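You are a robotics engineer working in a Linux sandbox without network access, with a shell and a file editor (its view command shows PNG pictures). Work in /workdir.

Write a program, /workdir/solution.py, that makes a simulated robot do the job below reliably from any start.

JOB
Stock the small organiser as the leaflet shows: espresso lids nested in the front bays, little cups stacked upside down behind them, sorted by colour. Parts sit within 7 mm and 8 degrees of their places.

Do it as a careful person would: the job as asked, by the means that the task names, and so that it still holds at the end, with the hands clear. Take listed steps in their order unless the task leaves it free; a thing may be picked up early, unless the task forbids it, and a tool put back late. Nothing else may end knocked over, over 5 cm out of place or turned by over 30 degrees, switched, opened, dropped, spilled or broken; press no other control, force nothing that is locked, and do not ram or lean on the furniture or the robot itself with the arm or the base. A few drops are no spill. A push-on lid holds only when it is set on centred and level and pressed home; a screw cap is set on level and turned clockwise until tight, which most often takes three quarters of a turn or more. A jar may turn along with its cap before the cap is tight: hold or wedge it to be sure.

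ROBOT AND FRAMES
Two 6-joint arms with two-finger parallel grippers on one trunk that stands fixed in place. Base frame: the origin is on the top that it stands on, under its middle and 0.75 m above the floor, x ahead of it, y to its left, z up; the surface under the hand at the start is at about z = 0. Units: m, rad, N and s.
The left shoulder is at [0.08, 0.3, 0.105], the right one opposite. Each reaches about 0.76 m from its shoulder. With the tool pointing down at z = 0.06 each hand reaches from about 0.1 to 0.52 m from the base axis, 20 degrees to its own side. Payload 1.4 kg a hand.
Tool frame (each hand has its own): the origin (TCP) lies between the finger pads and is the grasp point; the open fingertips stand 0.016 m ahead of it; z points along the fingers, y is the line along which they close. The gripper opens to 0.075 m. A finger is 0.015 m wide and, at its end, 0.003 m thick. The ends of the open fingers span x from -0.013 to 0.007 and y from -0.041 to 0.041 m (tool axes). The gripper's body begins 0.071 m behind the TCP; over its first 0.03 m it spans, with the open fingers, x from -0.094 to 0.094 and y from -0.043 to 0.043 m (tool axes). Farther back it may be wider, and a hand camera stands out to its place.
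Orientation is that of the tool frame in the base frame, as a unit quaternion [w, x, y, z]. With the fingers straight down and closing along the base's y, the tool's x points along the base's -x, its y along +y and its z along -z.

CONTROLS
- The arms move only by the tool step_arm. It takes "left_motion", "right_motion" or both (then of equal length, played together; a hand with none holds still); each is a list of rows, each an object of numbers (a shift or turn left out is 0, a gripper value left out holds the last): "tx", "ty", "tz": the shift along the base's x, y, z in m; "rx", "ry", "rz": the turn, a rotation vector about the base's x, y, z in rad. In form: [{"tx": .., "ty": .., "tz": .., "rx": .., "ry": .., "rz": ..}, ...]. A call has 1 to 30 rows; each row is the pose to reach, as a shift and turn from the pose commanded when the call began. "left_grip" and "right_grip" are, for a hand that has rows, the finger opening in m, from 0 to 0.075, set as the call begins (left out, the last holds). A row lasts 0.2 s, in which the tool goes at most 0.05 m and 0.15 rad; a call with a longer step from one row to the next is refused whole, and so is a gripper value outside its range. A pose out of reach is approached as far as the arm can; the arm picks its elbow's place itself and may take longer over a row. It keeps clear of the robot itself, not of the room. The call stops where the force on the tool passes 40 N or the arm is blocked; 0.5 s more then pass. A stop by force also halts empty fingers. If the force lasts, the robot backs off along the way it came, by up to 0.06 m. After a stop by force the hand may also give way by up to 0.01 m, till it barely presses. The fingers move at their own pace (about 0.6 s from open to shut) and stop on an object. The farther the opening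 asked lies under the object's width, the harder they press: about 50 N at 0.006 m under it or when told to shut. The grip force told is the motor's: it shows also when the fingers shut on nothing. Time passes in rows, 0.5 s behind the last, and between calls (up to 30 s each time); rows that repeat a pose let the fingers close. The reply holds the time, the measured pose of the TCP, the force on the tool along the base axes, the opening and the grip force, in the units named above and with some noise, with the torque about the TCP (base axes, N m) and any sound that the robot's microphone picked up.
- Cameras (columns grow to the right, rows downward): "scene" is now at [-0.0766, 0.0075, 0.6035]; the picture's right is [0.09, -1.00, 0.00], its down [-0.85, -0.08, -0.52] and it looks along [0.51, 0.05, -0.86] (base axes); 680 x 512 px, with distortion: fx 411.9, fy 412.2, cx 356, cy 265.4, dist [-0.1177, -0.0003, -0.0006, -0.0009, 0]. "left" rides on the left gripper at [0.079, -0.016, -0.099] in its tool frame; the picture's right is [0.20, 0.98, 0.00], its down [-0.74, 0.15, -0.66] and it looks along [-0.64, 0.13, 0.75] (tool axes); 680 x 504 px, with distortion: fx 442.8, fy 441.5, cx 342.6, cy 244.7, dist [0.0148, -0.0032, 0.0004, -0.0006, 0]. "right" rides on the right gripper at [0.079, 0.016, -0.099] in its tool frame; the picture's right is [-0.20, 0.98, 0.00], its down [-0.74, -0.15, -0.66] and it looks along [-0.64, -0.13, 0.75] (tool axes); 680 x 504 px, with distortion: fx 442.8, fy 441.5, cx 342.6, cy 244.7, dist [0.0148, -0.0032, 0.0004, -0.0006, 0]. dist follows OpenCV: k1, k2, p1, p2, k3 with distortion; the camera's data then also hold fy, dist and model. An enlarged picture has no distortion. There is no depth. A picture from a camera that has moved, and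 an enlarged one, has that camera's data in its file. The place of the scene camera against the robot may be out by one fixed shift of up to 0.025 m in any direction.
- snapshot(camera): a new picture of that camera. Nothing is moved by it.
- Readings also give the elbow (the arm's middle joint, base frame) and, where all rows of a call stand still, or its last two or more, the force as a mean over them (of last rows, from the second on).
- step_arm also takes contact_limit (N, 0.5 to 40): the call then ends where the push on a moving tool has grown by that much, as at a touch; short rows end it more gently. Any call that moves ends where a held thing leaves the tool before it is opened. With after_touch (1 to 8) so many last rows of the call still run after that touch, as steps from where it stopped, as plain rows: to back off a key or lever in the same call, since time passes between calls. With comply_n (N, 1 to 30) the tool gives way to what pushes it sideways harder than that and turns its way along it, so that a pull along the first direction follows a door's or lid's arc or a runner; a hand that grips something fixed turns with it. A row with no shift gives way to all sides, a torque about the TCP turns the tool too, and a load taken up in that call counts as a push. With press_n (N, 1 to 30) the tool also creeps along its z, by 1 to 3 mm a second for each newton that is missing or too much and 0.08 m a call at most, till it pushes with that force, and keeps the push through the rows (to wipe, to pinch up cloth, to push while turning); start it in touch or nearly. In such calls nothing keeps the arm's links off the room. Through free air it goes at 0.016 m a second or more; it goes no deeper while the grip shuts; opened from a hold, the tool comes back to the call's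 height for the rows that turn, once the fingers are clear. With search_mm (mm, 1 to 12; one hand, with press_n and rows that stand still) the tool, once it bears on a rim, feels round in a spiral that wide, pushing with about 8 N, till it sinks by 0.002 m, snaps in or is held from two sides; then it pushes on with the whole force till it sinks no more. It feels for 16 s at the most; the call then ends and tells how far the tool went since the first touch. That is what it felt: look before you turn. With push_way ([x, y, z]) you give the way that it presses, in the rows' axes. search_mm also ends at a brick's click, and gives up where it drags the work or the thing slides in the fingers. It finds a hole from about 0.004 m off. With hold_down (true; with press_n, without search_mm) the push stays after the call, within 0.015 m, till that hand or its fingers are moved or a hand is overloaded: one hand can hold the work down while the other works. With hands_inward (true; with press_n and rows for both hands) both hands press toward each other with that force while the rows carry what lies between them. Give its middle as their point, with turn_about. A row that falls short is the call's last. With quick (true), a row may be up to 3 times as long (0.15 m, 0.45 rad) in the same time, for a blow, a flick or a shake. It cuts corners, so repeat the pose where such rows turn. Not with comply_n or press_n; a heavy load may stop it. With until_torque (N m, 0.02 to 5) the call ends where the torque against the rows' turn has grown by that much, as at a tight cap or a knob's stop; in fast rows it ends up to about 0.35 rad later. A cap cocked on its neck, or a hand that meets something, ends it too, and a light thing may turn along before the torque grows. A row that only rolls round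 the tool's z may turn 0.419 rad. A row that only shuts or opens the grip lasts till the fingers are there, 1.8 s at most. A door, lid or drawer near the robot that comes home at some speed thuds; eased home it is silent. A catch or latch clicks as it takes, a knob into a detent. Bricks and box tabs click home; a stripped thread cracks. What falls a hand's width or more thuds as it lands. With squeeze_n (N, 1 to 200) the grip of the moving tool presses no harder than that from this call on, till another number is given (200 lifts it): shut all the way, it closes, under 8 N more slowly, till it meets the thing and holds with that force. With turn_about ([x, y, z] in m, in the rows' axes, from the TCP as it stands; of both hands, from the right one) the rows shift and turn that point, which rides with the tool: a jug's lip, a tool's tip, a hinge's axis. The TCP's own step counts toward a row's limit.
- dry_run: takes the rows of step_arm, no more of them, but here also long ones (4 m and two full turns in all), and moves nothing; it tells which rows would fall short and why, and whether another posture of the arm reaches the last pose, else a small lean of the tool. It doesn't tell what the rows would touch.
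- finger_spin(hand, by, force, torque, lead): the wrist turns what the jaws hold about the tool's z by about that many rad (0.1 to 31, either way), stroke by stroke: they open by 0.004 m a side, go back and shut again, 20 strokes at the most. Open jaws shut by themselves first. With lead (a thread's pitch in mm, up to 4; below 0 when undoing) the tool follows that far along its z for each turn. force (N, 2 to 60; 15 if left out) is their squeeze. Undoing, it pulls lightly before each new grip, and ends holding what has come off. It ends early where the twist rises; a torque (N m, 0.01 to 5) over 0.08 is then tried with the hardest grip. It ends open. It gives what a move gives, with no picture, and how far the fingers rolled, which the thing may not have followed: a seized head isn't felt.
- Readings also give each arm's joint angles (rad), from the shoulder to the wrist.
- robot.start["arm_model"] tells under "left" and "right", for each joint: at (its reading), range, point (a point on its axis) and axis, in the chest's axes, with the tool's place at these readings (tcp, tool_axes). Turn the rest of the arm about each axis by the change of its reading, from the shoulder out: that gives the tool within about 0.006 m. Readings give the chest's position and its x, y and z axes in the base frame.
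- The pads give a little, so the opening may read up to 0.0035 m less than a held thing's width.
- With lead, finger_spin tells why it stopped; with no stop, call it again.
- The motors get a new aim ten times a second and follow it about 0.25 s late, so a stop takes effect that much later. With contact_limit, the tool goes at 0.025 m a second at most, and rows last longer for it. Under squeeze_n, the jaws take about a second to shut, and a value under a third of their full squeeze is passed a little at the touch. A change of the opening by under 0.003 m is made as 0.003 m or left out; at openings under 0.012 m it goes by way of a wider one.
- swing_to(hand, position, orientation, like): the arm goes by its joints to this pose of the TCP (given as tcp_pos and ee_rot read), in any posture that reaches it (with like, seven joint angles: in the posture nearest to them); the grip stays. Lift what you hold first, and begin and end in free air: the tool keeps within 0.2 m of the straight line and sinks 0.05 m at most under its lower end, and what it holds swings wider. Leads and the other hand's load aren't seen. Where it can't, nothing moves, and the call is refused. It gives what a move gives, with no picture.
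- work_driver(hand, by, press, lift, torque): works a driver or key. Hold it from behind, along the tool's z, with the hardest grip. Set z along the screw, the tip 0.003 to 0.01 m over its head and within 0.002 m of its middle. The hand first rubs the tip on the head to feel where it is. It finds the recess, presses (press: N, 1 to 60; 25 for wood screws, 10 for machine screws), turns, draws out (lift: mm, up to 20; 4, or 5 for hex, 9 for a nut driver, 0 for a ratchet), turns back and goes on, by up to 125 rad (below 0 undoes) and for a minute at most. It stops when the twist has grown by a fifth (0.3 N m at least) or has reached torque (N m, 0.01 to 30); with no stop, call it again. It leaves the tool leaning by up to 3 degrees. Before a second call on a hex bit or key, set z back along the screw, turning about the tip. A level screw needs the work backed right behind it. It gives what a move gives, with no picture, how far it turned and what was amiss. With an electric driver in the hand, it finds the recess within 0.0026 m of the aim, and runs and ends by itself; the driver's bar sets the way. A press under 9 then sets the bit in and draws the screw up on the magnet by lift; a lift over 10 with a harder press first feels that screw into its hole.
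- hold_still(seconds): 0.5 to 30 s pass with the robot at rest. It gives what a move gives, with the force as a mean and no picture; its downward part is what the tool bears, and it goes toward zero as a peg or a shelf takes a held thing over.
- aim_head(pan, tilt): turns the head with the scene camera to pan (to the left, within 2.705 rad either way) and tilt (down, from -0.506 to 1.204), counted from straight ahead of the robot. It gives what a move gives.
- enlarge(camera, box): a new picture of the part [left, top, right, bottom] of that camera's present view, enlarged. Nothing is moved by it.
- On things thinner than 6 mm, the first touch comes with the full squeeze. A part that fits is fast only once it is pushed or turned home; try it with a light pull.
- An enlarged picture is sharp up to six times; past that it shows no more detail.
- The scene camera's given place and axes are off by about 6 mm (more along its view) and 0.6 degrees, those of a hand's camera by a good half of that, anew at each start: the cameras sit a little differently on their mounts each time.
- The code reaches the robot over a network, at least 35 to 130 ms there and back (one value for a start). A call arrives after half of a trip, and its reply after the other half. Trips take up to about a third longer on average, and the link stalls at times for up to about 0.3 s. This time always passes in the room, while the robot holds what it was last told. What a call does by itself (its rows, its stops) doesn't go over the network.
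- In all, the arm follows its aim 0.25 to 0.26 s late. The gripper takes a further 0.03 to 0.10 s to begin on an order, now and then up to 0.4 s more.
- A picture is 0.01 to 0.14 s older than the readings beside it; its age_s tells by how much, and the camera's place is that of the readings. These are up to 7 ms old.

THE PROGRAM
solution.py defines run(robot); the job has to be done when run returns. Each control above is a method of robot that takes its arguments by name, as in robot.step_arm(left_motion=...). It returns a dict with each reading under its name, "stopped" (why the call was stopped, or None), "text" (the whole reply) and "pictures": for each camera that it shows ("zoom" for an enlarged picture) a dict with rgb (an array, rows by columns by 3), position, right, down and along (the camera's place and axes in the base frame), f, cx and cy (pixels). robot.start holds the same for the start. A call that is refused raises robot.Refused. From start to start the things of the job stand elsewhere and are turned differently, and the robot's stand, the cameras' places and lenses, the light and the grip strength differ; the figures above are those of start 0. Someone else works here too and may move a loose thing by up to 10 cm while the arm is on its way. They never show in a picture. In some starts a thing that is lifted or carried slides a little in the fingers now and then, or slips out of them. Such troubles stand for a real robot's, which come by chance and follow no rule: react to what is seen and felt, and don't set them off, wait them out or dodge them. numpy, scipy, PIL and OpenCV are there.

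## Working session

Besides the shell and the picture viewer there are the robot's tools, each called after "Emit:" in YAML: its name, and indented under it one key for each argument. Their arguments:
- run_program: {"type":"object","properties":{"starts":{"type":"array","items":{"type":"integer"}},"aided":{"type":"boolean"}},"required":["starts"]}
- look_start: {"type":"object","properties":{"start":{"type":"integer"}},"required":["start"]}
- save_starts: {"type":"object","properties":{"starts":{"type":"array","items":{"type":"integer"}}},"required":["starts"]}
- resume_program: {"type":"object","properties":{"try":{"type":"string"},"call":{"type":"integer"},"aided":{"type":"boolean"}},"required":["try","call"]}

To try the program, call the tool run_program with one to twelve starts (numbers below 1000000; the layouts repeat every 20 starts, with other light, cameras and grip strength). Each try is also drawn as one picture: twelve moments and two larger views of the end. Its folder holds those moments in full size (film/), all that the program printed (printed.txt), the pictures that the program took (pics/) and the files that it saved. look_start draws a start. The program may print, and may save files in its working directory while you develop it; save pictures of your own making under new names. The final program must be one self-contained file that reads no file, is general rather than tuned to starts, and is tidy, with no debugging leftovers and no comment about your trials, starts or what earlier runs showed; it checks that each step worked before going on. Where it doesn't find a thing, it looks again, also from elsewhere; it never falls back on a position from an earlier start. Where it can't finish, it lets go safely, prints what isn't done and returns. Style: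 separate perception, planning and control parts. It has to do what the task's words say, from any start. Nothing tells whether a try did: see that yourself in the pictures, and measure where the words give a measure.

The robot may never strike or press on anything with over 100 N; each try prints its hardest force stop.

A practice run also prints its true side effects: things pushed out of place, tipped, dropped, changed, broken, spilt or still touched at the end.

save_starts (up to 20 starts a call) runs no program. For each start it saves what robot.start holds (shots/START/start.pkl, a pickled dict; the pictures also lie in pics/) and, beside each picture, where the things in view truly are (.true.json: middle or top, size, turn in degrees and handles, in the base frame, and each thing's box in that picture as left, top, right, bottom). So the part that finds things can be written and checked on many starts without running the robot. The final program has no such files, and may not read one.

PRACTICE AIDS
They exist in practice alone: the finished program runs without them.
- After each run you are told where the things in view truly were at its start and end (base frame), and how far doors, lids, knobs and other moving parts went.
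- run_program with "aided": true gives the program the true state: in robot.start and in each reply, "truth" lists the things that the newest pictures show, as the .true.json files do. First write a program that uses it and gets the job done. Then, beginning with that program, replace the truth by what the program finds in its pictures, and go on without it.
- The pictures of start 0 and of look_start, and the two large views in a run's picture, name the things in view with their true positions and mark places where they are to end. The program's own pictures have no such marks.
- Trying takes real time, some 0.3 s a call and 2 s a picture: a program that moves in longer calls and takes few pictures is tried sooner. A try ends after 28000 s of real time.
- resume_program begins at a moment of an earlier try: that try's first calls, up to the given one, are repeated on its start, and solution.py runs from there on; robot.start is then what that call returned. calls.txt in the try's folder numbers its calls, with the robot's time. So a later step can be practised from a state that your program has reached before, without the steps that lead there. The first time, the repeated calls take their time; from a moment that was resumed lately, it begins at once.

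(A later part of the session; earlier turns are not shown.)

```bash
cd /workdir; cat src/e_survey.py src/f_arm_model.py
```

```text
# =============================================================================
# Perception: the whole table in the scene camera
# =============================================================================

GRID_PITCH = 4 * MM
GRID_ORIGIN = np.array([-0.1, -0.64])
GRID = GRID_ORIGIN + GRID_PITCH * np.stack(np.meshgrid(np.arange(210), np.arange(320), indexing="ij"), -1)
TALLEST = 0.15


@dataclass(eq=False)
class Part:
    shape: RoundShape
    colour: str
    pose: np.ndarray    # its yaw is that of the part's mark

    @property
    def place(self):
        return self.pose[:3, 3]

    def __str__(self):
        return f"{self.colour} {self.shape.name} at ({self.place[0]:.3f}, {self.place[1]:.3f})"


def flat_shifts(xs, ys, z=0.0):
    return np.stack(np.meshgrid(xs, ys, [z], indexing="ij"), -1).reshape(-1, 3)


def on_table(view, point):
    """Where the line of sight through the point meets the table."""
    return view.eye + (point - view.eye) * view.eye[2] / (view.eye[2] - point[2])


def find_organiser(view):
    """The organiser anywhere before the robot, in a picture of the whole table."""
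    starts = []
    for x, y, yaw in itertools.product((0.27, 0.41), (-0.2, 0.0, 0.2), np.arange(-30, 31, 5) * DEG):
        shifts = flat_shifts(np.arange(-0.07, 0.07, 0.005), np.arange(-0.1, 0.1, 0.005))
        scores = score_shifts(view, ORGANISER, upright((x, y, 0), yaw), shifts, 2.5)
        starts.append((scores.max(), upright((x, y, 0) + shifts[scores.argmax()], yaw)))
    starts.sort(key=lambda start: -start[0])
    spread = belief(0.02, 0.7 * DEG, yaw=5 * DEG)
    return max((fit_outline(view, ORGANISER, pose, spread) for _, pose in starts[:6]), key=lambda fit: fit.merit)


def find_board(view):
    """The pose of the leaflet's board, or None."""
    shifts = flat_shifts(np.arange(0.38, 0.68, 0.004), np.arange(-0.25, 0.25, 0.004))
    place = shifts[score_shifts(view, BOARD, np.eye(4), shifts, 2.5).argmax()]
    fit = fit_outline(view, BOARD, make_pose(place), belief(0.01, 0.3 * DEG, yaw=3 * DEG, height=1 * MM))
    return fit.pose if fit.merit > 0.4 else None


def round_things(view):
    """Whatever looks like a lid or a cup standing on the table, the likeliest first: (shape, fit)."""
    tile, steps = 0.08, np.arange(-0.04, 0.04, 0.0025)
    xs, ys = 0.08 + tile * np.arange(7), -0.48 + tile * np.arange(13)
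    shifts, spread, found = flat_shifts(steps, steps), belief(0.005, 0.3 * DEG, height=0.002), []
    for shape in (LID, CUP):
        scores = np.block([[score_shifts(view, shape, make_pose((x, y, 0)), shifts, 1, 50).reshape(len(steps), -1)
                            for y in ys] for x in xs])
        peaks = np.argwhere((scores >= ndimage.maximum_filter(scores, 9)) & (scores > 0.15))
        for i, j in sorted(peaks, key=lambda peak: -scores[tuple(peak)])[:30]:
            pose = make_pose((xs[0] + steps[0] + 0.0025 * i, ys[0] + steps[0] + 0.0025 * j, 0))
            fit = fit_outline(view, shape, pose, spread, widths=(1.5, 1.0, 0.8))
            if fit.seen > 0.5 and fit.merit > 0.36:
                found.append((shape, fit))
    return sorted(found, key=lambda item: -item[1].merit)


def clutter_heights(view, organiser, board):
    """How high something unknown may stand on each grid cell, given where the view shows bare table or mat."""
    level = np.log(cv2.GaussianBlur(view.rgb, (0, 0), 1.5) + 6)
    sample = view.project(apply(organiser, flat_shifts(np.linspace(-0.18, -0.11, 8), np.linspace(-0.1, 0.1, 12))))
    relative = level - np.median(view.read(sample[None], level)[0], 0)
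    slope = np.hypot(*np.gradient(level.mean(2)))
    table = (relative.mean(2) > -1.0) & (relative[..., 0] - relative[..., 2] < 0.3) & (slope < 0.035)
    mat = (relative[..., 0] - relative[..., 1] > 0.3) & (relative[..., 0] > -1.8)
    _, nearest = ndimage.distance_transform_edt(view.open == 0, return_indices=True)
    table = ndimage.binary_opening(table[tuple(nearest)], np.ones((3, 3)))
    labels, count = ndimage.label(table)
    large = np.flatnonzero(np.bincount(labels.ravel(), minlength=count + 1) > 2500)
    bare = np.isin(labels, large[large > 0]) | ndimage.binary_opening(mat[tuple(nearest)], np.ones((3, 3)))
    for pose, shape in ((organiser, ORGANISER), (board, BOARD)):
        if pose is not None:
            bare |= view.silhouette(apply(pose, shape.hull()), 5)
    taken = ndimage.binary_opening(~bare, np.ones((8, 8))).astype(np.float32)
    heights, standing = np.zeros(GRID.shape[:2]), np.ones(GRID.shape[:2], bool)
    for z in np.arange(0, TALLEST + 0.001, 0.01):
        standing &= view.read(view.project(np.dstack([GRID, np.full(GRID.shape[:2], z)])), taken) > 0.5
        heights[standing] = z
    return heights


class Table:
    """What is known of the things on the table."""

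    def __init__(self):
        self.organiser = None
        self.board = None
        self.loose = []
        self.carried = []
        self.stocked = {bay: [] for bay in LEAFLET}    # the parts' poses in the organiser
        self.clutter = None

    def lacking(self, bay):
        return bay.count - len(self.stocked[bay])

    def all_found(self):
        return all(len(bay.own(self.loose + self.carried)) >= self.lacking(bay) for bay in LEAFLET)

    def in_bays(self, but=None):
        return [Part(bay.shape, bay.colour, self.organiser @ pose)
                for bay in LEAFLET if bay is not but for pose in self.stocked[bay]]

    def bay_at(self, place):
        local = apply(inverse(self.organiser), place)
        return next((bay for bay in LEAFLET if np.all(np.abs(local - bay.floor)[:2] < BAY_HALF_SIZE)), None)

    def is_free(self, place):
        """Whether a part that isn't known yet could stand here."""
        outside = np.abs(apply(inverse(self.organiser), place)[:2]) - (ORGANISER.half_depth, ORGANISER.half_width)
        return outside.max() > 0.02 and all(np.linalg.norm(part.place - place) > 0.052 for part in self.loose)


class Surveyor:
    """Keeps the table up to date with the scene camera. The arms must be out of its sight."""
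    AIMS = ((0.0, 0.95), (-0.45, 0.95), (0.45, 0.95), (0.0, 1.2))

    def __init__(self, robot, table):
        self.robot, self.table = robot, table
        self.aim = None
        self.lift, self.twist = 0.0, np.eye(3)    # by which the camera's given pose is put right

    def _view(self, picture):
        view = View(picture)
        view.pose = make_pose(view.eye + self.lift * UP, view.pose[:3, :3] @ self.twist)
        return view

    def wide(self, aim):
        if aim != self.aim:
            self.robot.aim_head(pan=aim[0], tilt=aim[1])
            self.aim = aim
        return self._view(self.robot.snapshot(camera="scene")["pictures"]["scene"])

    def enlarged(self, wide, points):
        """A new, enlarged picture of where these points lie in the wide view."""
        pixels, whole = wide.project(points), np.array([wide.width, wide.height])
        size = whole * np.clip(((np.ptp(pixels, axis=0) + 24) / whole).max(), 1 / 5, 1)
        corner = np.clip((pixels.min(0) + pixels.max(0) - size) / 2, 0, whole - size)
        box = [int(value) for value in (*corner, *(corner + size))]
        return self._view(self.robot.enlarge(camera="scene", box=box)["pictures"]["zoom"])

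    def survey(self):
        """Returns whether the organiser was found."""
        for aim in self.AIMS:
            wide = self.wide(aim)
            if self._track_organiser(wide):
                break
        else:
            return False
        if aim != self.AIMS[0]:
            wide = self.wide(self.AIMS[0])
        if self.table.board is None:
            self.table.board = find_board(wide)
        self.table.loose = [part for part in self.table.loose if self._still_there(wide, part)]
        self._cover(wide, [])
        if not self.table.all_found():
            self._discover(wide)
        for aim in self.AIMS[1:]:
            if not self.table.all_found():
                self._discover(self._cover(self.wide(aim), []))
        self._cover(wide, self.table.loose)
        self.table.clutter = clutter_heights(wide, self.table.organiser, self.table.board)
        return True

    def _cover(self, view, parts):
        view.cover(apply(self.table.organiser, ORGANISER.hull()), 2)
        for part in parts + self.table.in_bays():
            view.cover(apply(part.pose, part.shape.hull()), 3)
        return view

    def _track_organiser(self, wide):
        known = self.table.organiser
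        if known is not None:
            fit = fit_outline(wide, ORGANISER, known, belief(4 * MM, 0.05 * DEG, yaw=2 * DEG, height=0.2 * MM))
            step = difference(fit.pose, known)
            if fit.merit > 0.4 and np.linalg.norm(step[:3]) < 2 * MM and abs(step[5]) < 1 * DEG:
                return True
        fit = find_organiser(wide)
        if fit.merit < 0.35:
            return False
        close = self.enlarged(wide, apply(fit.pose, ORGANISER.hull()))
        tilt = 0.7 * DEG if known is None else 0.1 * DEG
        fit = search_outline(close, ORGANISER, upright(fit.pose[:3, 3], yaw_of(fit.pose)),
                             belief(0.015, tilt, yaw=2 * DEG), 6 * MM, 8 * MM)
        if fit.merit < 0.4:
            return False
        if known is None:
            level = upright((0, 0, 0), yaw_of(fit.pose))[:3, :3] @ fit.pose[:3, :3].T
            place = close.eye + level @ (fit.pose[:3, 3] - close.eye)
            self.lift, self.twist = -place[2], close.pose[:3, :3].T @ level @ close.pose[:3, :3]
            wide.pose = make_pose(wide.eye + self.lift * UP, wide.pose[:3, :3] @ self.twist)
            self.table.organiser = upright(place * (1, 1, 0), yaw_of(fit.pose))
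        else:
            self.table.organiser = upright(on_table(close, fit.pose[:3, 3]), yaw_of(fit.pose))
        return True

    def _still_there(self, wide, part):
        fit = fit_outline(wide, part.shape, part.pose, belief(3 * MM, 0.3 * DEG, height=1 * MM), widths=(1.5, 1.0, 0.8))
        return fit.merit > 0.36 and np.linalg.norm(fit.pose[:3, 3] - part.place) < 4 * MM

    def _discover(self, wide):
        """Adds the parts that the wide view hints at and an enlarged one bears out."""
        hints = [(shape, fit.pose) for shape, fit in round_things(wide)]
        for _ in range(8):
            hints = [hint for hint in hints if self.table.is_free(hint[1][:3, 3])]
            if not hints or self.table.all_found():
                return
            near = [np.linalg.norm(pose[:3, 3] - hints[0][1][:3, 3]) < 0.15 for _, pose in hints]
            group = list(itertools.compress(hints, near))
            hints = list(itertools.compress(hints, np.logical_not(near)))
            close = self.enlarged(wide, np.vstack([apply(pose, shape.hull()) for shape, pose in group]))
            spread = belief(5 * MM, 0.3 * DEG, height=3 * MM)
            fits = [(shape, search_outline(close, shape, pose, spread, 6 * MM, tries=2)) for shape, pose in group]
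            for shape, fit in sorted(fits, key=lambda item: -item[1].merit):
                self._admit(close, shape, fit)

    def _admit(self, view, shape, fit):
        place, colour = on_table(view, fit.pose[:3, 3]), colour_of(view, shape, fit.pose)
        if fit.merit > 0.42 and colour and self.table.is_free(place):
            angle = mark_turn(view, shape, fit.pose, colour)
            if angle is not None or fit.merit > 0.6:
                yaw = yaw_of(fit.pose) + (angle or 0.0)
                self.table.loose.append(Part(shape, colour, upright(place, yaw)))


# =============================================================================
# Planning: the arm's kinematics, and how far its readings are out
# =============================================================================

def tool_pose(position, yaw, lean):
    """Fingers down and closing level, their tips leaning by lean toward the heading yaw."""
    return make_pose(position, turn(yaw * UP) @ turn((0, -lean, 0)) @ np.diag([-1.0, 1.0, -1.0]))


def all_moved(poses, steps):
    result = poses.copy()
    result[:, :3, 3] += steps[:, :3]
    result[:, :3, :3] = Rotation.from_rotvec(steps[:, 3:]).as_matrix() @ poses[:, :3, :3]
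    return result


class ArmModel:
    """Tells joints from tool poses, and learns from pictures where the tool truly is for a reading.

    The error is taken to come from offsets and sag of the joints and from a shift of the whole arm against
    the table as the scene camera has it. All methods take stacks of poses or joint angles.
    """
    SPREADS = np.r_[np.array([1.5, 1.5, 2, 3, 3, 3]) * DEG, np.array([3, 3, 15, 15]) * DEG,
                    np.full(3, 15 * MM), np.full(3, 0.6 * DEG)]
    SCATTER = belief(3 * MM, 0.6 * DEG)

    def __init__(self, model, chest):
        self.used = np.flatnonzero(np.any(model["axis"], axis=1))
        self.rest, self.limits, axes, points = (np.array(model[key])[self.used]
                                                for key in ("at", "range", "axis", "point"))
        self.axes, self.points = axes / np.linalg.norm(axes, axis=1, keepdims=True), points + chest
        self.tool = make_pose(np.add(model["tcp"], chest),
                              Rotation.from_matrix(np.transpose(model["tool_axes"])).as_matrix())
        self.foot = self.points[0, :2]
        self.side = np.sign(self.foot[1])
        self.errors, self.spread = np.zeros(len(self.SPREADS)), np.diag(self.SPREADS ** 2)
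        # The arm is parked out of the scene camera's sight, and comes to the work by way of its gate.
        self.gate, self.parking = (tool_pose(np.r_[self.foot, 0] + ring(0.19, 0.15, np.array([heading]))[0],
                                             heading, 10 * DEG) for heading in self.side * np.array([-45, 70]) * DEG)

    def forget(self, share=1.0):
        """Trusts what has been learnt less by this share."""
        self.errors *= 1 - share
        self.spread += share * (np.diag(self.SPREADS ** 2) - self.spread)

    @property
    def shift(self):
        """Of the whole arm along the table."""
        return self.errors[10:12]

    def heading(self, position):
        return np.arctan2(position[..., 1] - self.foot[1], position[..., 0] - self.foot[0])

    def forward(self, joints):
        """Tool poses as they would be read, and their Jacobians."""
        poses, axes, points = np.tile(np.eye(4), (len(joints), 1, 1)), [], []
        for axis, point, angles in zip(self.axes, self.points, (joints - self.rest).T):
            axes.append(poses[:, :3, :3] @ axis)
            points.append(poses[:, :3, :3] @ point + poses[:, :3, 3])
            link = np.tile(np.eye(4), (len(joints), 1, 1))
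            link[:, :3, :3] = Rotation.from_rotvec(np.outer(angles, axis)).as_matrix()
            link[:, :3, 3] = point - link[:, :3, :3] @ point
            poses = poses @ link
        poses, axes, points = poses @ self.tool, np.stack(axes, 2), np.stack(points, 2)
        return poses, np.concatenate([np.cross(axes, poses[:, :3, 3:] - points, axis=1), axes], 1)

    def _effects(self, joints):
        """How each of the errors moves the tool."""
        poses, jacobians = self.forward(joints)
        to_weight = apply(poses, (-0.03, 0, -0.1)) - poses[:, :3, 3]
        levers = jacobians[:, 2] + np.cross(jacobians[:, 3:], to_weight[:, :, None], axis=1)[:, 2]
        whole = np.tile(np.eye(6), (len(joints), 1, 1))
        whole[:, :3, 3:] = np.cross(np.eye(3)[None], (poses[:, :3, 3] - self.points[0])[:, :, None], axis=1)
        return np.concatenate([jacobians, (jacobians * levers[:, None])[:, :, 1:5], whole], 2)

    def true_pose(self, reading, joints):
        return moved(reading, self._effects(joints[None])[0] @ self.errors)

    def doubt(self, joints):
        """The covariance of the true pose."""
        effects = self._effects(joints[None])[0]
        return effects @ self.spread @ effects.T + self.SCATTER

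    def learn(self, joints, step, spread):
        """Takes in that the tool lay by step (with covariance spread) from where it was believed to be."""
        effects = self._effects(joints[None])[0]
        gain = self.spread @ effects.T @ np.linalg.inv(self.doubt(joints) + spread)
        self.errors += gain @ step
        self.spread -= gain @ effects @ self.spread

    def solve(self, goals, margin=0.0):
        """For true tool poses: the poses to be read there, the joints, and whether the arm gets there."""
        joints = np.tile(self.rest, (len(goals), 1))
        heading = self.heading(apply(goals, (-0.044, 0, -0.165)))
        roll = wrap(np.arctan2(-goals[:, 0, 1], goals[:, 1, 1]) - heading)
        joints[:, 0], joints[:, 5] = heading * np.sign(self.axes[0, 2]), roll * np.sign(self.axes[5, 2])
        weights, readings = np.array([1, 1, 1, 0.2, 0.2, 0.2]), goals
        for count in range(16):
            joints = np.clip(joints, self.limits[:, 0] + margin, self.limits[:, 1] - margin)
            if count in (5, 10):
                readings = all_moved(goals, -self._effects(joints) @ self.errors)
            poses, jacobians = self.forward(joints)
            turns = Rotation.from_matrix(readings[:, :3, :3] @ poses[:, :3, :3].transpose(0, 2, 1)).as_rotvec()
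            lacking, jacobians = np.c_[readings[:, :3, 3] - poses[:, :3, 3], turns] * weights, jacobians * weights[:, None]
            transposed = jacobians.transpose(0, 2, 1)
            steps = np.linalg.solve(transposed @ jacobians + 1e-4 * np.eye(6), transposed @ lacking[..., None])[..., 0]
            joints = joints + steps / np.maximum(np.abs(steps).max(1, keepdims=True) / 0.5, 1)
        return readings, joints, np.linalg.norm(lacking, axis=1) < 1 * MM

    def way(self, start, end, count):
        """True poses from start to end that turn the joints evenly and climb evenly."""
        joints = self.solve(np.array([start, end]))[1]
        joints = np.linspace(joints[0], joints[1], count)
        poses = all_moved(self.forward(joints)[0], self._effects(joints) @ self.errors)
        poses[:, 2, 3] = np.linspace(start[2, 3], end[2, 3], count)
        poses[0], poses[-1] = start, end
        return poses
```

```bash
cd /workdir; cat src/g_planner.py src/h_control.py
```

```text
# =============================================================================
# Planning: room for the gripper, grasps and routes
# =============================================================================

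OPEN = 75 * MM
YAWS = np.arange(72) * 5 * DEG
LEANS = np.array([-10, 0, 10, 17, 24, 31]) * DEG
HOVER = 25 * MM
STANDOFF = make_pose((22 * MM, 0, -75 * MM))    # from a grasp to where the hand's camera first looks


@dataclass(frozen=True)
class Handling:
    """How a shape is held. Both shapes give, so the fingers are set to an opening and not to a force."""
    tip_height: float    # of the fingertips over the part's foot
    axis_at: float       # where the part's axis crosses the fingers, along the tool's z
    width: float         # of the part where it is held
    closed: float
    released: float
    drop: float          # how far over its seat on another part it is let go


HANDLING = {LID: Handling(0.0, 16 * MM, 64.5 * MM, 62 * MM, 68.5 * MM, 1.5 * MM),
            CUP: Handling(36 * MM, 10 * MM, 51.5 * MM, 44.5 * MM, OPEN, 0.0)}


def grasp_pose(shape, yaw, lean):
    """The tool in the frame of the part that it holds."""
    tool, handling = tool_pose((0, 0, 0), yaw, lean), HANDLING[shape]
    lowest = apply(tool, np.array([(6, 0, 16), (-6, 0, 16)]) * MM)[:, 2].min()
    on_axis = apply(tool, (7.5 * MM * lean if shape is LID else 0.0, 0, handling.axis_at))
    return shifted(tool, np.r_[-on_axis[:2], handling.tip_height - lowest])


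GRASPS = {shape: np.array([[grasp_pose(shape, yaw, lean) for lean in LEANS] for yaw in YAWS]) for shape in HANDLING}


def gripper_points(gap):
    """Points on the fingers, the gripper's body, the wrist and the camera, in the tool frame."""
    points = []
    for z in np.arange(16, -71, -5):
        far, pad = np.interp(z, (-60, -30, -5, 16), (-48, -35, -23, -6)), gap / 2 / MM
        outer = pad + 2.6 + 0.3 * (16 - z)
        points += itertools.product(np.linspace(far, 7, 3), (-outer, -pad, pad, outer), (z,))
    points += itertools.product(np.linspace(-94, 20, 8), np.linspace(-45, 45, 5), (-71, -100))
    points += [(x, y, z) for x, z in ((94, -85), (109, -103), (63, -113), (40, -100)) for y in (-38, 0, 38)]
    points += [p for z in (-130, -165) for p in ring(35, z, np.arange(8) * np.pi / 4) + (-44, 0, 0)]
    return np.array(points) * MM


def shortfall(value, wanted, unit):
    return (np.maximum(wanted - value, 0) / unit) ** 2


def all_shifted(poses, shifts):
    result = poses.copy()
    result[..., :3, 3] += shifts
    return result


class Room:
    """Tells how far points are from what stands on the table."""
    LAYER, LAYERS = 0.01, 30
    POST_RADIUS = 0.045

    def __init__(self, table, posts):
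        self.table, self.posts = table, posts
        floor = np.dstack([GRID, np.zeros(GRID.shape[:2])])
        heights = np.where(table.clutter >= TALLEST, self.LAYER * self.LAYERS, table.clutter)
        heights[self._to_organiser(floor) < 25 * MM] = 0
        for part in table.loose:
            heights[np.linalg.norm(GRID - part.place[:2], axis=2) < part.shape.radius + 8 * MM] = 0
        self.field = np.ones((self.LAYERS, *heights.shape))
        for layer in range(1, self.LAYERS):
            taken = heights >= (layer - 0.5) * self.LAYER
            across = cv2.distanceTransform(np.uint8(~taken), cv2.DIST_L2, 5)
            across -= cv2.distanceTransform(np.uint8(taken), cv2.DIST_L2, 5)
            self.field[layer] = np.minimum(across * GRID_PITCH, np.maximum(self.field[layer - 1], 0) + self.LAYER)
        self.field[0] = self.field[1]

    def _to_organiser(self, points, bay=None):
        """The organiser counts as solid but for the given bay."""
        x, y, z = np.moveaxis(apply(inverse(self.table.organiser), points), -1, 0)
        top = np.interp(x, (-ORGANISER.half_depth, ORGANISER.knee), (ORGANISER.front_height, ORGANISER.height))
        distance = np.maximum.reduce([np.abs(x) - ORGANISER.half_depth, np.abs(y) - ORGANISER.half_width, z - top])
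        if bay is None:
            return distance
        return np.maximum(distance, np.minimum(BAY_HALF_SIZE[0] - np.abs(x - bay.floor[0]),
                                               BAY_HALF_SIZE[1] - np.abs(y - bay.floor[1])))

    def to_known(self, points, without=None, bay=None):
        """The least distance of each set of points from known things, but for one part and one bay's stack."""
        distance = self._to_organiser(points, bay)
        if self.table.board is not None:
            x, y, z = np.moveaxis(apply(inverse(self.table.board), points), -1, 0)
            distance = np.minimum(distance, np.maximum(np.abs(y) - BOARD.half_width,
                                                       z * np.sin(BOARD.lean) - x * np.cos(BOARD.lean)))
        for post in self.posts:
            distance = np.minimum(distance, np.linalg.norm(points[..., :2] - post, axis=-1) - self.POST_RADIUS)
        for part in self.table.loose + self.table.in_bays(but=bay):
            if part is not without:
                x, y, z = np.moveaxis(apply(inverse(part.pose), points), -1, 0)
                radius = np.interp(z, (0, part.shape.height), (part.shape.radius, part.shape.top_radius))
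                distance = np.minimum(distance, np.maximum.reduce(
                    [np.hypot(x, y) - radius, z - part.shape.height, -z]))
        return distance.min(-1)

    def to_clutter(self, points):
        """The same for unknown things; less than 0 inside them."""
        cells = np.concatenate([points[..., 2:] / self.LAYER, (points[..., :2] - GRID_ORIGIN) / GRID_PITCH], -1)
        return ndimage.map_coordinates(self.field, np.moveaxis(cells, -1, 0), order=1, mode="nearest").min(-1)


@dataclass
class Site:
    """The pose of a part where it is taken or set down."""
    pose: np.ndarray
    bay: Bay = None
    hover: float = HOVER    # from this far above, the hand goes straight down

    def look_from(self, tools):
        """For tool poses at the site, those from which the hand's camera looks at it first."""
        if self.bay is None:
            return tools @ STANDOFF
        return all_shifted(tools, np.cross(UP, tools[..., :3, 1]) * 30 * MM + (self.hover + 15 * MM) * UP)


@dataclass
class Move:
    hand: str
    part: Part
    grasp: np.ndarray    # the tool in the part's frame
    target: Site
    cost: float


class Planner:
    """Chooses the next move. A part that no one grasp brings into its bay turned right is set down between two."""
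    REGRASP_COST = 3.0
    LEAN_COSTS = np.array([2.0, 1.0, 0.5, 0.0, 0.2, 1.2])

    def __init__(self, table, models, failures):
        self.table, self.models, self.failures = table, models, failures
        feet = [model.foot + model.shift for model in models.values()]
        self.room = Room(table, [*feet, np.mean(feet, axis=0) - (0.06, 0)])

    def site_at(self, pose):
        bay = self.table.bay_at(pose[:3, 3])
        if bay is None:
            return Site(pose)
        walls = ORGANISER.height if bay.floor[0] > 0 else ORGANISER.cross_height
        tops = [below[2, 3] + bay.shape.height for below in self.table.stocked[bay]]
        return Site(pose, bay, max([walls, *tops]) + 7 * MM - pose[2, 3])

    def _costs(self, shape, site, part=None):
        """What speaks against each grasp at this site: hands x yaws x leans, infinite where it can't be done."""
        tools = site.pose @ GRASPS[shape].reshape(-1, 4, 4)
        looks = site.look_from(tools)
        points = gripper_points(OPEN if site.bay is None else HANDLING[shape].released)
        low, high = apply(tools, points), apply(looks, points)
        room = self.room.to_known(low, part, site.bay)
        costs = shortfall(room, 12 * MM, 6 * MM) + shortfall(room, 3 * MM, 1.5 * MM)
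        costs += shortfall(self.room.to_known(high, part, site.bay), 15 * MM, 6 * MM)
        costs += sum(shortfall(self.room.to_clutter(p), 18 * MM, 8 * MM) for p in (low, high))
        costs[room < -2 * MM] = np.inf
        if site.bay is not None:
            costs[tools[:, :3, 1] @ self.table.organiser[:3, 1] < -0.2] = np.inf
        costs = np.array([costs + self._strain(self.models[hand], tools, looks, points, np.isfinite(costs))
                          for hand in HANDS])
        for hand, failed in self.failures:
            shift = np.linalg.norm(tools[:, :3, 3] - failed[:3, 3], axis=1)
            angle = np.linalg.norm(tools[:, :3, :3] - failed[:3, :3], axis=(1, 2)) / np.sqrt(2)
            costs[HANDS.index(hand)] += 4 * np.exp(-(shift / 0.03) ** 2 - (angle / (20 * DEG)) ** 2)
        return costs.reshape(len(HANDS), len(YAWS), len(LEANS)) + self.LEAN_COSTS

    @staticmethod
    def _strain(model, tools, looks, points, wanted):
        """How far the wrist is twisted, and how near the arm comes to its own foot and to the ends of its reach."""
        strain = np.full(len(tools), np.inf)
        outward = ring(15 * MM, 0, model.heading(tools[:, :3, 3]))
        if wanted.any() and np.linalg.norm(tools[0, :2, 3] - model.foot) < 0.65:
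            goals = np.vstack([tools[wanted], looks[wanted], all_shifted(tools, outward)[wanted]])
            readings, joints, reached = model.solve(goals, margin=0.06)
            spare = np.minimum(joints - model.limits[:, 0], model.limits[:, 1] - joints)
            costs = shortfall(spare, 0.25, 0.2).sum(1) + 0.3 * ((joints - model.rest)[:, 4:] ** 2).sum(1)
            to_foot = np.linalg.norm(apply(readings, points)[..., :2] - model.foot, axis=2).min(1)
            costs += shortfall(to_foot, 70 * MM, 4 * MM)
            costs += shortfall(0.42, np.linalg.norm(readings[:, :2, 3] - model.foot, axis=1), 0.08)
            strain[wanted] = np.where(reached, costs, np.inf).reshape(3, -1).max(0)
        return strain

    def _spots(self, part):
        """Free places on the table, well apart, where the part could be set down."""
        places = flat_shifts(np.arange(0.13, 0.36, 0.02), np.arange(-0.3, 0.31, 0.02))
        points = places[:, None] + np.vstack([ring(r, 10 * MM, np.arange(12) * np.pi / 6) for r in (0, 33 * MM)])
        room = np.minimum(self.room.to_known(points, part), self.room.to_clutter(points))
        spots = []
        for index in np.argsort(-np.minimum(room, 50 * MM) + 0.05 * np.abs(places[:, 1])):
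            if room[index] > 15 * MM and all(np.linalg.norm(places[index] - spot) > 0.065 for spot in spots):
                spots.append(places[index])
        return spots[:7]

    def next_move(self, bay, held=None):
        """The cheapest move toward one more part in the bay, or None. held is the move whose part is in the hand."""
        seat, shape = self.site_at(self.table.organiser @ bay.seat(len(self.table.stocked[bay]))), bay.shape
        puts = self._costs(shape, seat)
        turned = np.roll(puts, -round(shape.period / YAWS[1]), axis=1)
        if held is None:
            picks = {part: self._costs(shape, self.site_at(part.pose), part) for part in bay.own(self.table.loose)}
        else:
            picks = {held.part: self._only(held)}
        moves = []
        for part, costs in picks.items():
            for put, yaw in ((puts, 0.0), (turned, shape.period)):
                moves.append(self._cheapest(part, costs + put, self.site_at(seat.pose @ upright((0, 0, 0), yaw))))
        puts = np.minimum(puts, turned)
        for part, costs in sorted(picks.items(), key=lambda item: item[1].min()):
            if costs.min() + puts.min() + self.REGRASP_COST < min(move.cost for move in moves):
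                moves += [self._by_way_of(part, costs, spot, puts) for spot in self._spots(part)]
        return min((move for move in moves if np.isfinite(move.cost)), key=lambda move: move.cost, default=None)

    def setting_down(self, held):
        """The cheapest move that just frees the hand, or None."""
        moves = [self._by_way_of(held.part, self._only(held), spot, None) for spot in self._spots(held.part)]
        return min((move for move in moves if np.isfinite(move.cost)), key=lambda move: move.cost, default=None)

    @staticmethod
    def _only(held):
        """Costs that allow no grasp but the one in use."""
        apart = np.abs(GRASPS[held.part.shape] - held.grasp).sum((2, 3))
        return np.where((np.array(HANDS) == held.hand)[:, None, None] & (apart == apart.min()), 0.0, np.inf)

    @staticmethod
    def _cheapest(part, costs, target):
        hand, yaw, lean = np.unravel_index(np.argmin(costs), costs.shape)
        return Move(HANDS[hand], part, GRASPS[part.shape][yaw, lean], target, costs.min())

    def _by_way_of(self, part, picks, spot, puts):
        """The first of two moves, with the part set down at spot at the turn that suits both best."""
        there = self._costs(part.shape, Site(make_pose(spot)), part)
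        there = np.array([np.roll(there, -index, axis=1) for index in range(len(YAWS))])
        onward = np.zeros(len(YAWS)) if puts is None else (there + puts).min((1, 2, 3))
        onward = ndimage.maximum_filter1d(onward, 3, mode="wrap") + self.REGRASP_COST
        best = np.argmin((there + picks).min((1, 2, 3)) + onward)
        return self._cheapest(part, there[best] + picks + onward[best], Site(upright(spot, YAWS[best])))

    def route(self, hand, start, end, points):
        """Tool poses from start straight to end, as low as leaves room round these points of the tool."""
        model, routes = self.models[hand], []
        for height in np.arange(min(start[2, 3], end[2, 3]), max(start[2, 3], end[2, 3], 0.2) + 0.01, 0.015):
            way = model.way(self._raised(model, start, height), self._raised(model, end, height), 16)
            way[:, :3, 3] = np.linspace(way[0, :3, 3], way[-1, :3, 3], len(way))
            swept = apply(way, points)
            cost = shortfall(self.room.to_known(swept), 20 * MM, 8 * MM).sum()
            cost += shortfall(self.room.to_clutter(swept), 20 * MM, 20 * MM).sum() + height / 0.03
            routes.append((cost, [*way, end]))
        return min(routes, key=lambda route: route[0])[1]

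    @staticmethod
    def _raised(model, pose, height):
        """The pose lifted to this height, and drawn back toward the arm's gate as far as the arm needs for that."""
        if height <= pose[2, 3]:
            return pose
        back = np.outer(np.linspace(0, 0.3, 7), (model.gate[:3, 3] - pose[:3, 3]) * (1, 1, 0))
        poses = all_shifted(np.tile(pose, (len(back), 1, 1)), back + (height - pose[2, 3]) * UP)
        reached = model.solve(poses, margin=0.03)[2]
        return poses[np.argmax(reached)] if reached.any() else pose


# =============================================================================
# Control: one arm with its gripper and camera
# =============================================================================

ROW_KEYS = ("tx", "ty", "tz", "rx", "ry", "rz")


class Trouble(Exception):
    """A step did not work out; the table has to be looked at afresh."""


class Arm:
    def __init__(self, robot, name):
        self.robot, self.name, self.state = robot, name, robot.start
        self.model = ArmModel(robot.start["arm_model"][name], robot.start["chest position"])
        self.mount = inverse(self.reading) @ View(robot.start["pictures"][name]).pose

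    @property
    def reading(self):
        w, x, y, z = self.state[f"{self.name}_ee_rot"]
        return make_pose(self.state[f"{self.name}_tcp_pos"], Rotation.from_quat([x, y, z, w]).as_matrix())

    @property
    def joints(self):
        return np.array(self.state[f"{self.name}_joint angles"])[self.model.used]

    @property
    def pose(self):
        """Where the tool is believed to be truly."""
        return self.model.true_pose(self.reading, self.joints)

    @property
    def gap(self):
        return self.state[f"{self.name}_finger_gap"]

    @property
    def feels_part(self):
        return self.state[f"{self.name}_grip_force"] > 1.0

    def step(self, steps, grip=None):
        """Plays rows of shifts and turns from the pose last commanded; tells whether they all ran."""
        options = {f"{self.name}_motion": [dict(zip(ROW_KEYS, map(float, step))) for step in steps]}
        if grip is not None:
            options[f"{self.name}_grip"] = float(grip)
        try:
            self.state = self.robot.step_arm(**options)
        except self.robot.Refused as refusal:
            raise Trouble(f"the {self.name} arm refused a move: {refusal}")
        stop = self.state["stopped"]
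        if stop or "out of reach" in self.state["text"]: log('STOP', stop=stop, arm=self)  #DEV
        # A part that gives in the grip may be told as gone while the fingers still bear on it.
        if stop and not ("left the tool" in stop and (self.feels_part or not np.any(steps))):
            raise Trouble(f"the {self.name} arm stopped: {stop}")
        return not stop and "out of reach" not in self.state["text"]

    def grip(self, opening):
        if not self.step([np.zeros(6)], opening):
            self.step([np.zeros(6)])

    def follow(self, goals, pace=0.03, grip=None):
        """Moves through these true poses, pace metres a row. A goal that is just out of reach is passed by."""
        goals = list(self.model.solve(np.array(goals))[0])
        for _ in range(4):
            if self._play(goals, pace, grip):
                return
            apart = [np.linalg.norm(difference(goal, self.reading) * (1, 1, 1, 0.1, 0.1, 0.1)) for goal in goals]
            goals = goals[min(int(np.argmin(apart)) + 1, len(goals) - 1):]
            if apart[-1] < 6 * MM:
                return
        raise Trouble(f"the {self.name} arm does not get to where it should")

    def _play(self, readings, pace, grip):
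        corners = [self.reading, *readings]
        steps = np.array([difference(b, a) for a, b in zip(corners, corners[1:])])
        lengths = np.maximum(np.linalg.norm(steps[:, :3], axis=1) / pace, np.linalg.norm(steps[:, 3:], axis=1) / 0.14)
        marks = np.r_[0, np.cumsum(lengths + 1e-9)]
        places = np.interp(np.linspace(0, marks[-1], int(marks[-1]) + 2), marks, np.arange(len(marks)))
        legs = np.minimum(places.astype(int), len(steps) - 1)
        rows = [moved(corners[leg], (place - leg) * steps[leg]) for leg, place in zip(legs, places)]
        return all(self.step([difference(row, rows[first]) for row in rows[first + 1:first + 21]], grip)
                   for first in range(0, len(rows) - 1, 20))

    def near(self, goal, within):
        step = difference(goal, self.pose)
        return np.linalg.norm(step[:3]) < within and np.linalg.norm(step[3:]) < 0.6 * DEG * within / MM

    def settle(self, goal, within=2 * MM):
        """Works off what the soft joints leave of the way to goal."""
        for _ in range(2):
            if self.near(goal, within):
                return
            self.follow([goal])
        if not self.near(goal, within + 6 * MM):
            raise Trouble(f"the {self.name} arm does not get to where it should")

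    def descend(self, goal):
        """Goes down to goal ever more slowly, so that each leg works off the lag of the one before."""
        for above, pace in ((20 * MM, 0.012), (8 * MM, 0.008), (0.0, 0.004)):
            stage = shifted(goal, above * UP)
            if self.pose[2, 3] > stage[2, 3] + 0.5 * above:
                self.follow([stage], pace)
                log('down', err=difference(goal, self.pose), arm=self)  #DEV
                lacking = stage[:3, 3] - self.pose[:3, 3]
                if np.linalg.norm(np.minimum(lacking, (np.inf, np.inf, 0))) > 8 * MM:
                    raise Trouble(f"something is in the {self.name} hand's way")
        if self.pose[2, 3] > goal[2, 3] + 2 * MM:
            self.follow([goal])
            log('down+', err=difference(goal, self.pose), arm=self)  #DEV

    def view(self):
        """A new picture of the hand's camera, with the fingers masked."""
        view = View(self.robot.snapshot(camera=self.name)["pictures"][self.name], self.pose @ self.mount)
        for hull in FingersShape(self.gap).hulls():
            view.cover(apply(self.pose, hull))
        return view

    def find_mount(self, picture):
        """Measures the camera's true place on the gripper from how it sees the fingers; tells if that worked."""
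        fit = search_outline(View(picture, self.mount), FingersShape(self.gap), np.eye(4),
                             belief(3 * MM, 0.3 * DEG), 8 * MM, 4 * MM)
        log('mount', fit=fit, err=difference(fit.pose, np.eye(4)))  #DEV
        if fit.support > 0.55:
            self.mount = inverse(fit.pose) @ self.mount
        return fit.support > 0.55

    def locate(self, view, shape, pose):
        """Finds a thing that stands near pose, and learns from that where the tool is.

        Returns the thing's pose as the tool now has it, or None. The view's pose is brought up to date.
        """
        tool, carry = self.pose, np.eye(6)
        carry[:3, 3:] = np.cross(np.eye(3), pose[:3, 3] - tool[:3, 3]).T
        doubt = carry @ self.model.doubt(self.joints) @ carry.T
        reach = min(5 * MM + 2.5 * np.sqrt(np.diag(doubt)[:3].max()), 0.06)
        yaws = np.array([0, -4, 4]) * DEG if shape is ORGANISER else (0.0,)
        spread = 2 * doubt + belief(reach / 2, 0.0, yaw=3 * DEG, height=0.0)
        fit = search_outline(view, shape, pose, spread, reach, min(reach / 2, 0.016), yaws)
        log('locate', fit=fit, err=difference(fit.pose, pose))  #DEV
        if fit.support < 0.45 or fit.seen < 0.12:
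            self.model.forget(0.05)
            return None
        in_tool = inverse(tool) @ fit.pose
        noise = belief(2 * MM, 0.1 * DEG, yaw=0.5 * DEG if shape is ORGANISER else 1.0, height=0.5 * MM)
        back = np.linalg.inv(carry)
        self.model.learn(self.joints, back @ difference(pose, fit.pose), back @ (4 * fit.spread + noise) @ back.T)
        view.pose = self.pose @ self.mount
        return self.pose @ in_tool

    def see_held(self, view, part, in_hand):
        """The part's pose in the tool, looked for near in_hand; None if it isn't there. The view then masks it."""
        closing = in_hand[1, :3]
        squeeze = min(self.gap / HANDLING[part.shape].width, 1.0)
        warp = np.eye(3) + (squeeze - 1) * np.outer(closing, closing)
        fit = search_outline(view, SqueezedShape(part.shape, warp), self.pose @ in_hand,
                             belief(4 * MM, 3 * DEG), 8 * MM)
        if fit.support < 0.42:
            log('held?', fit=fit, arm=self)  #DEV
            return None
        angle = mark_turn(view, part.shape, fit.pose @ make_pose(rotation=warp), part.colour)
        seen = fit.pose @ upright((0, 0, 0), angle if angle and abs(angle) < 25 * DEG else 0.0)
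        log('held', fit=fit, err=difference(seen, self.pose @ in_hand), arm=self, mark=angle)  #DEV
        view.cover(apply(seen, part.shape.hull()))
        return inverse(self.pose) @ seen
```

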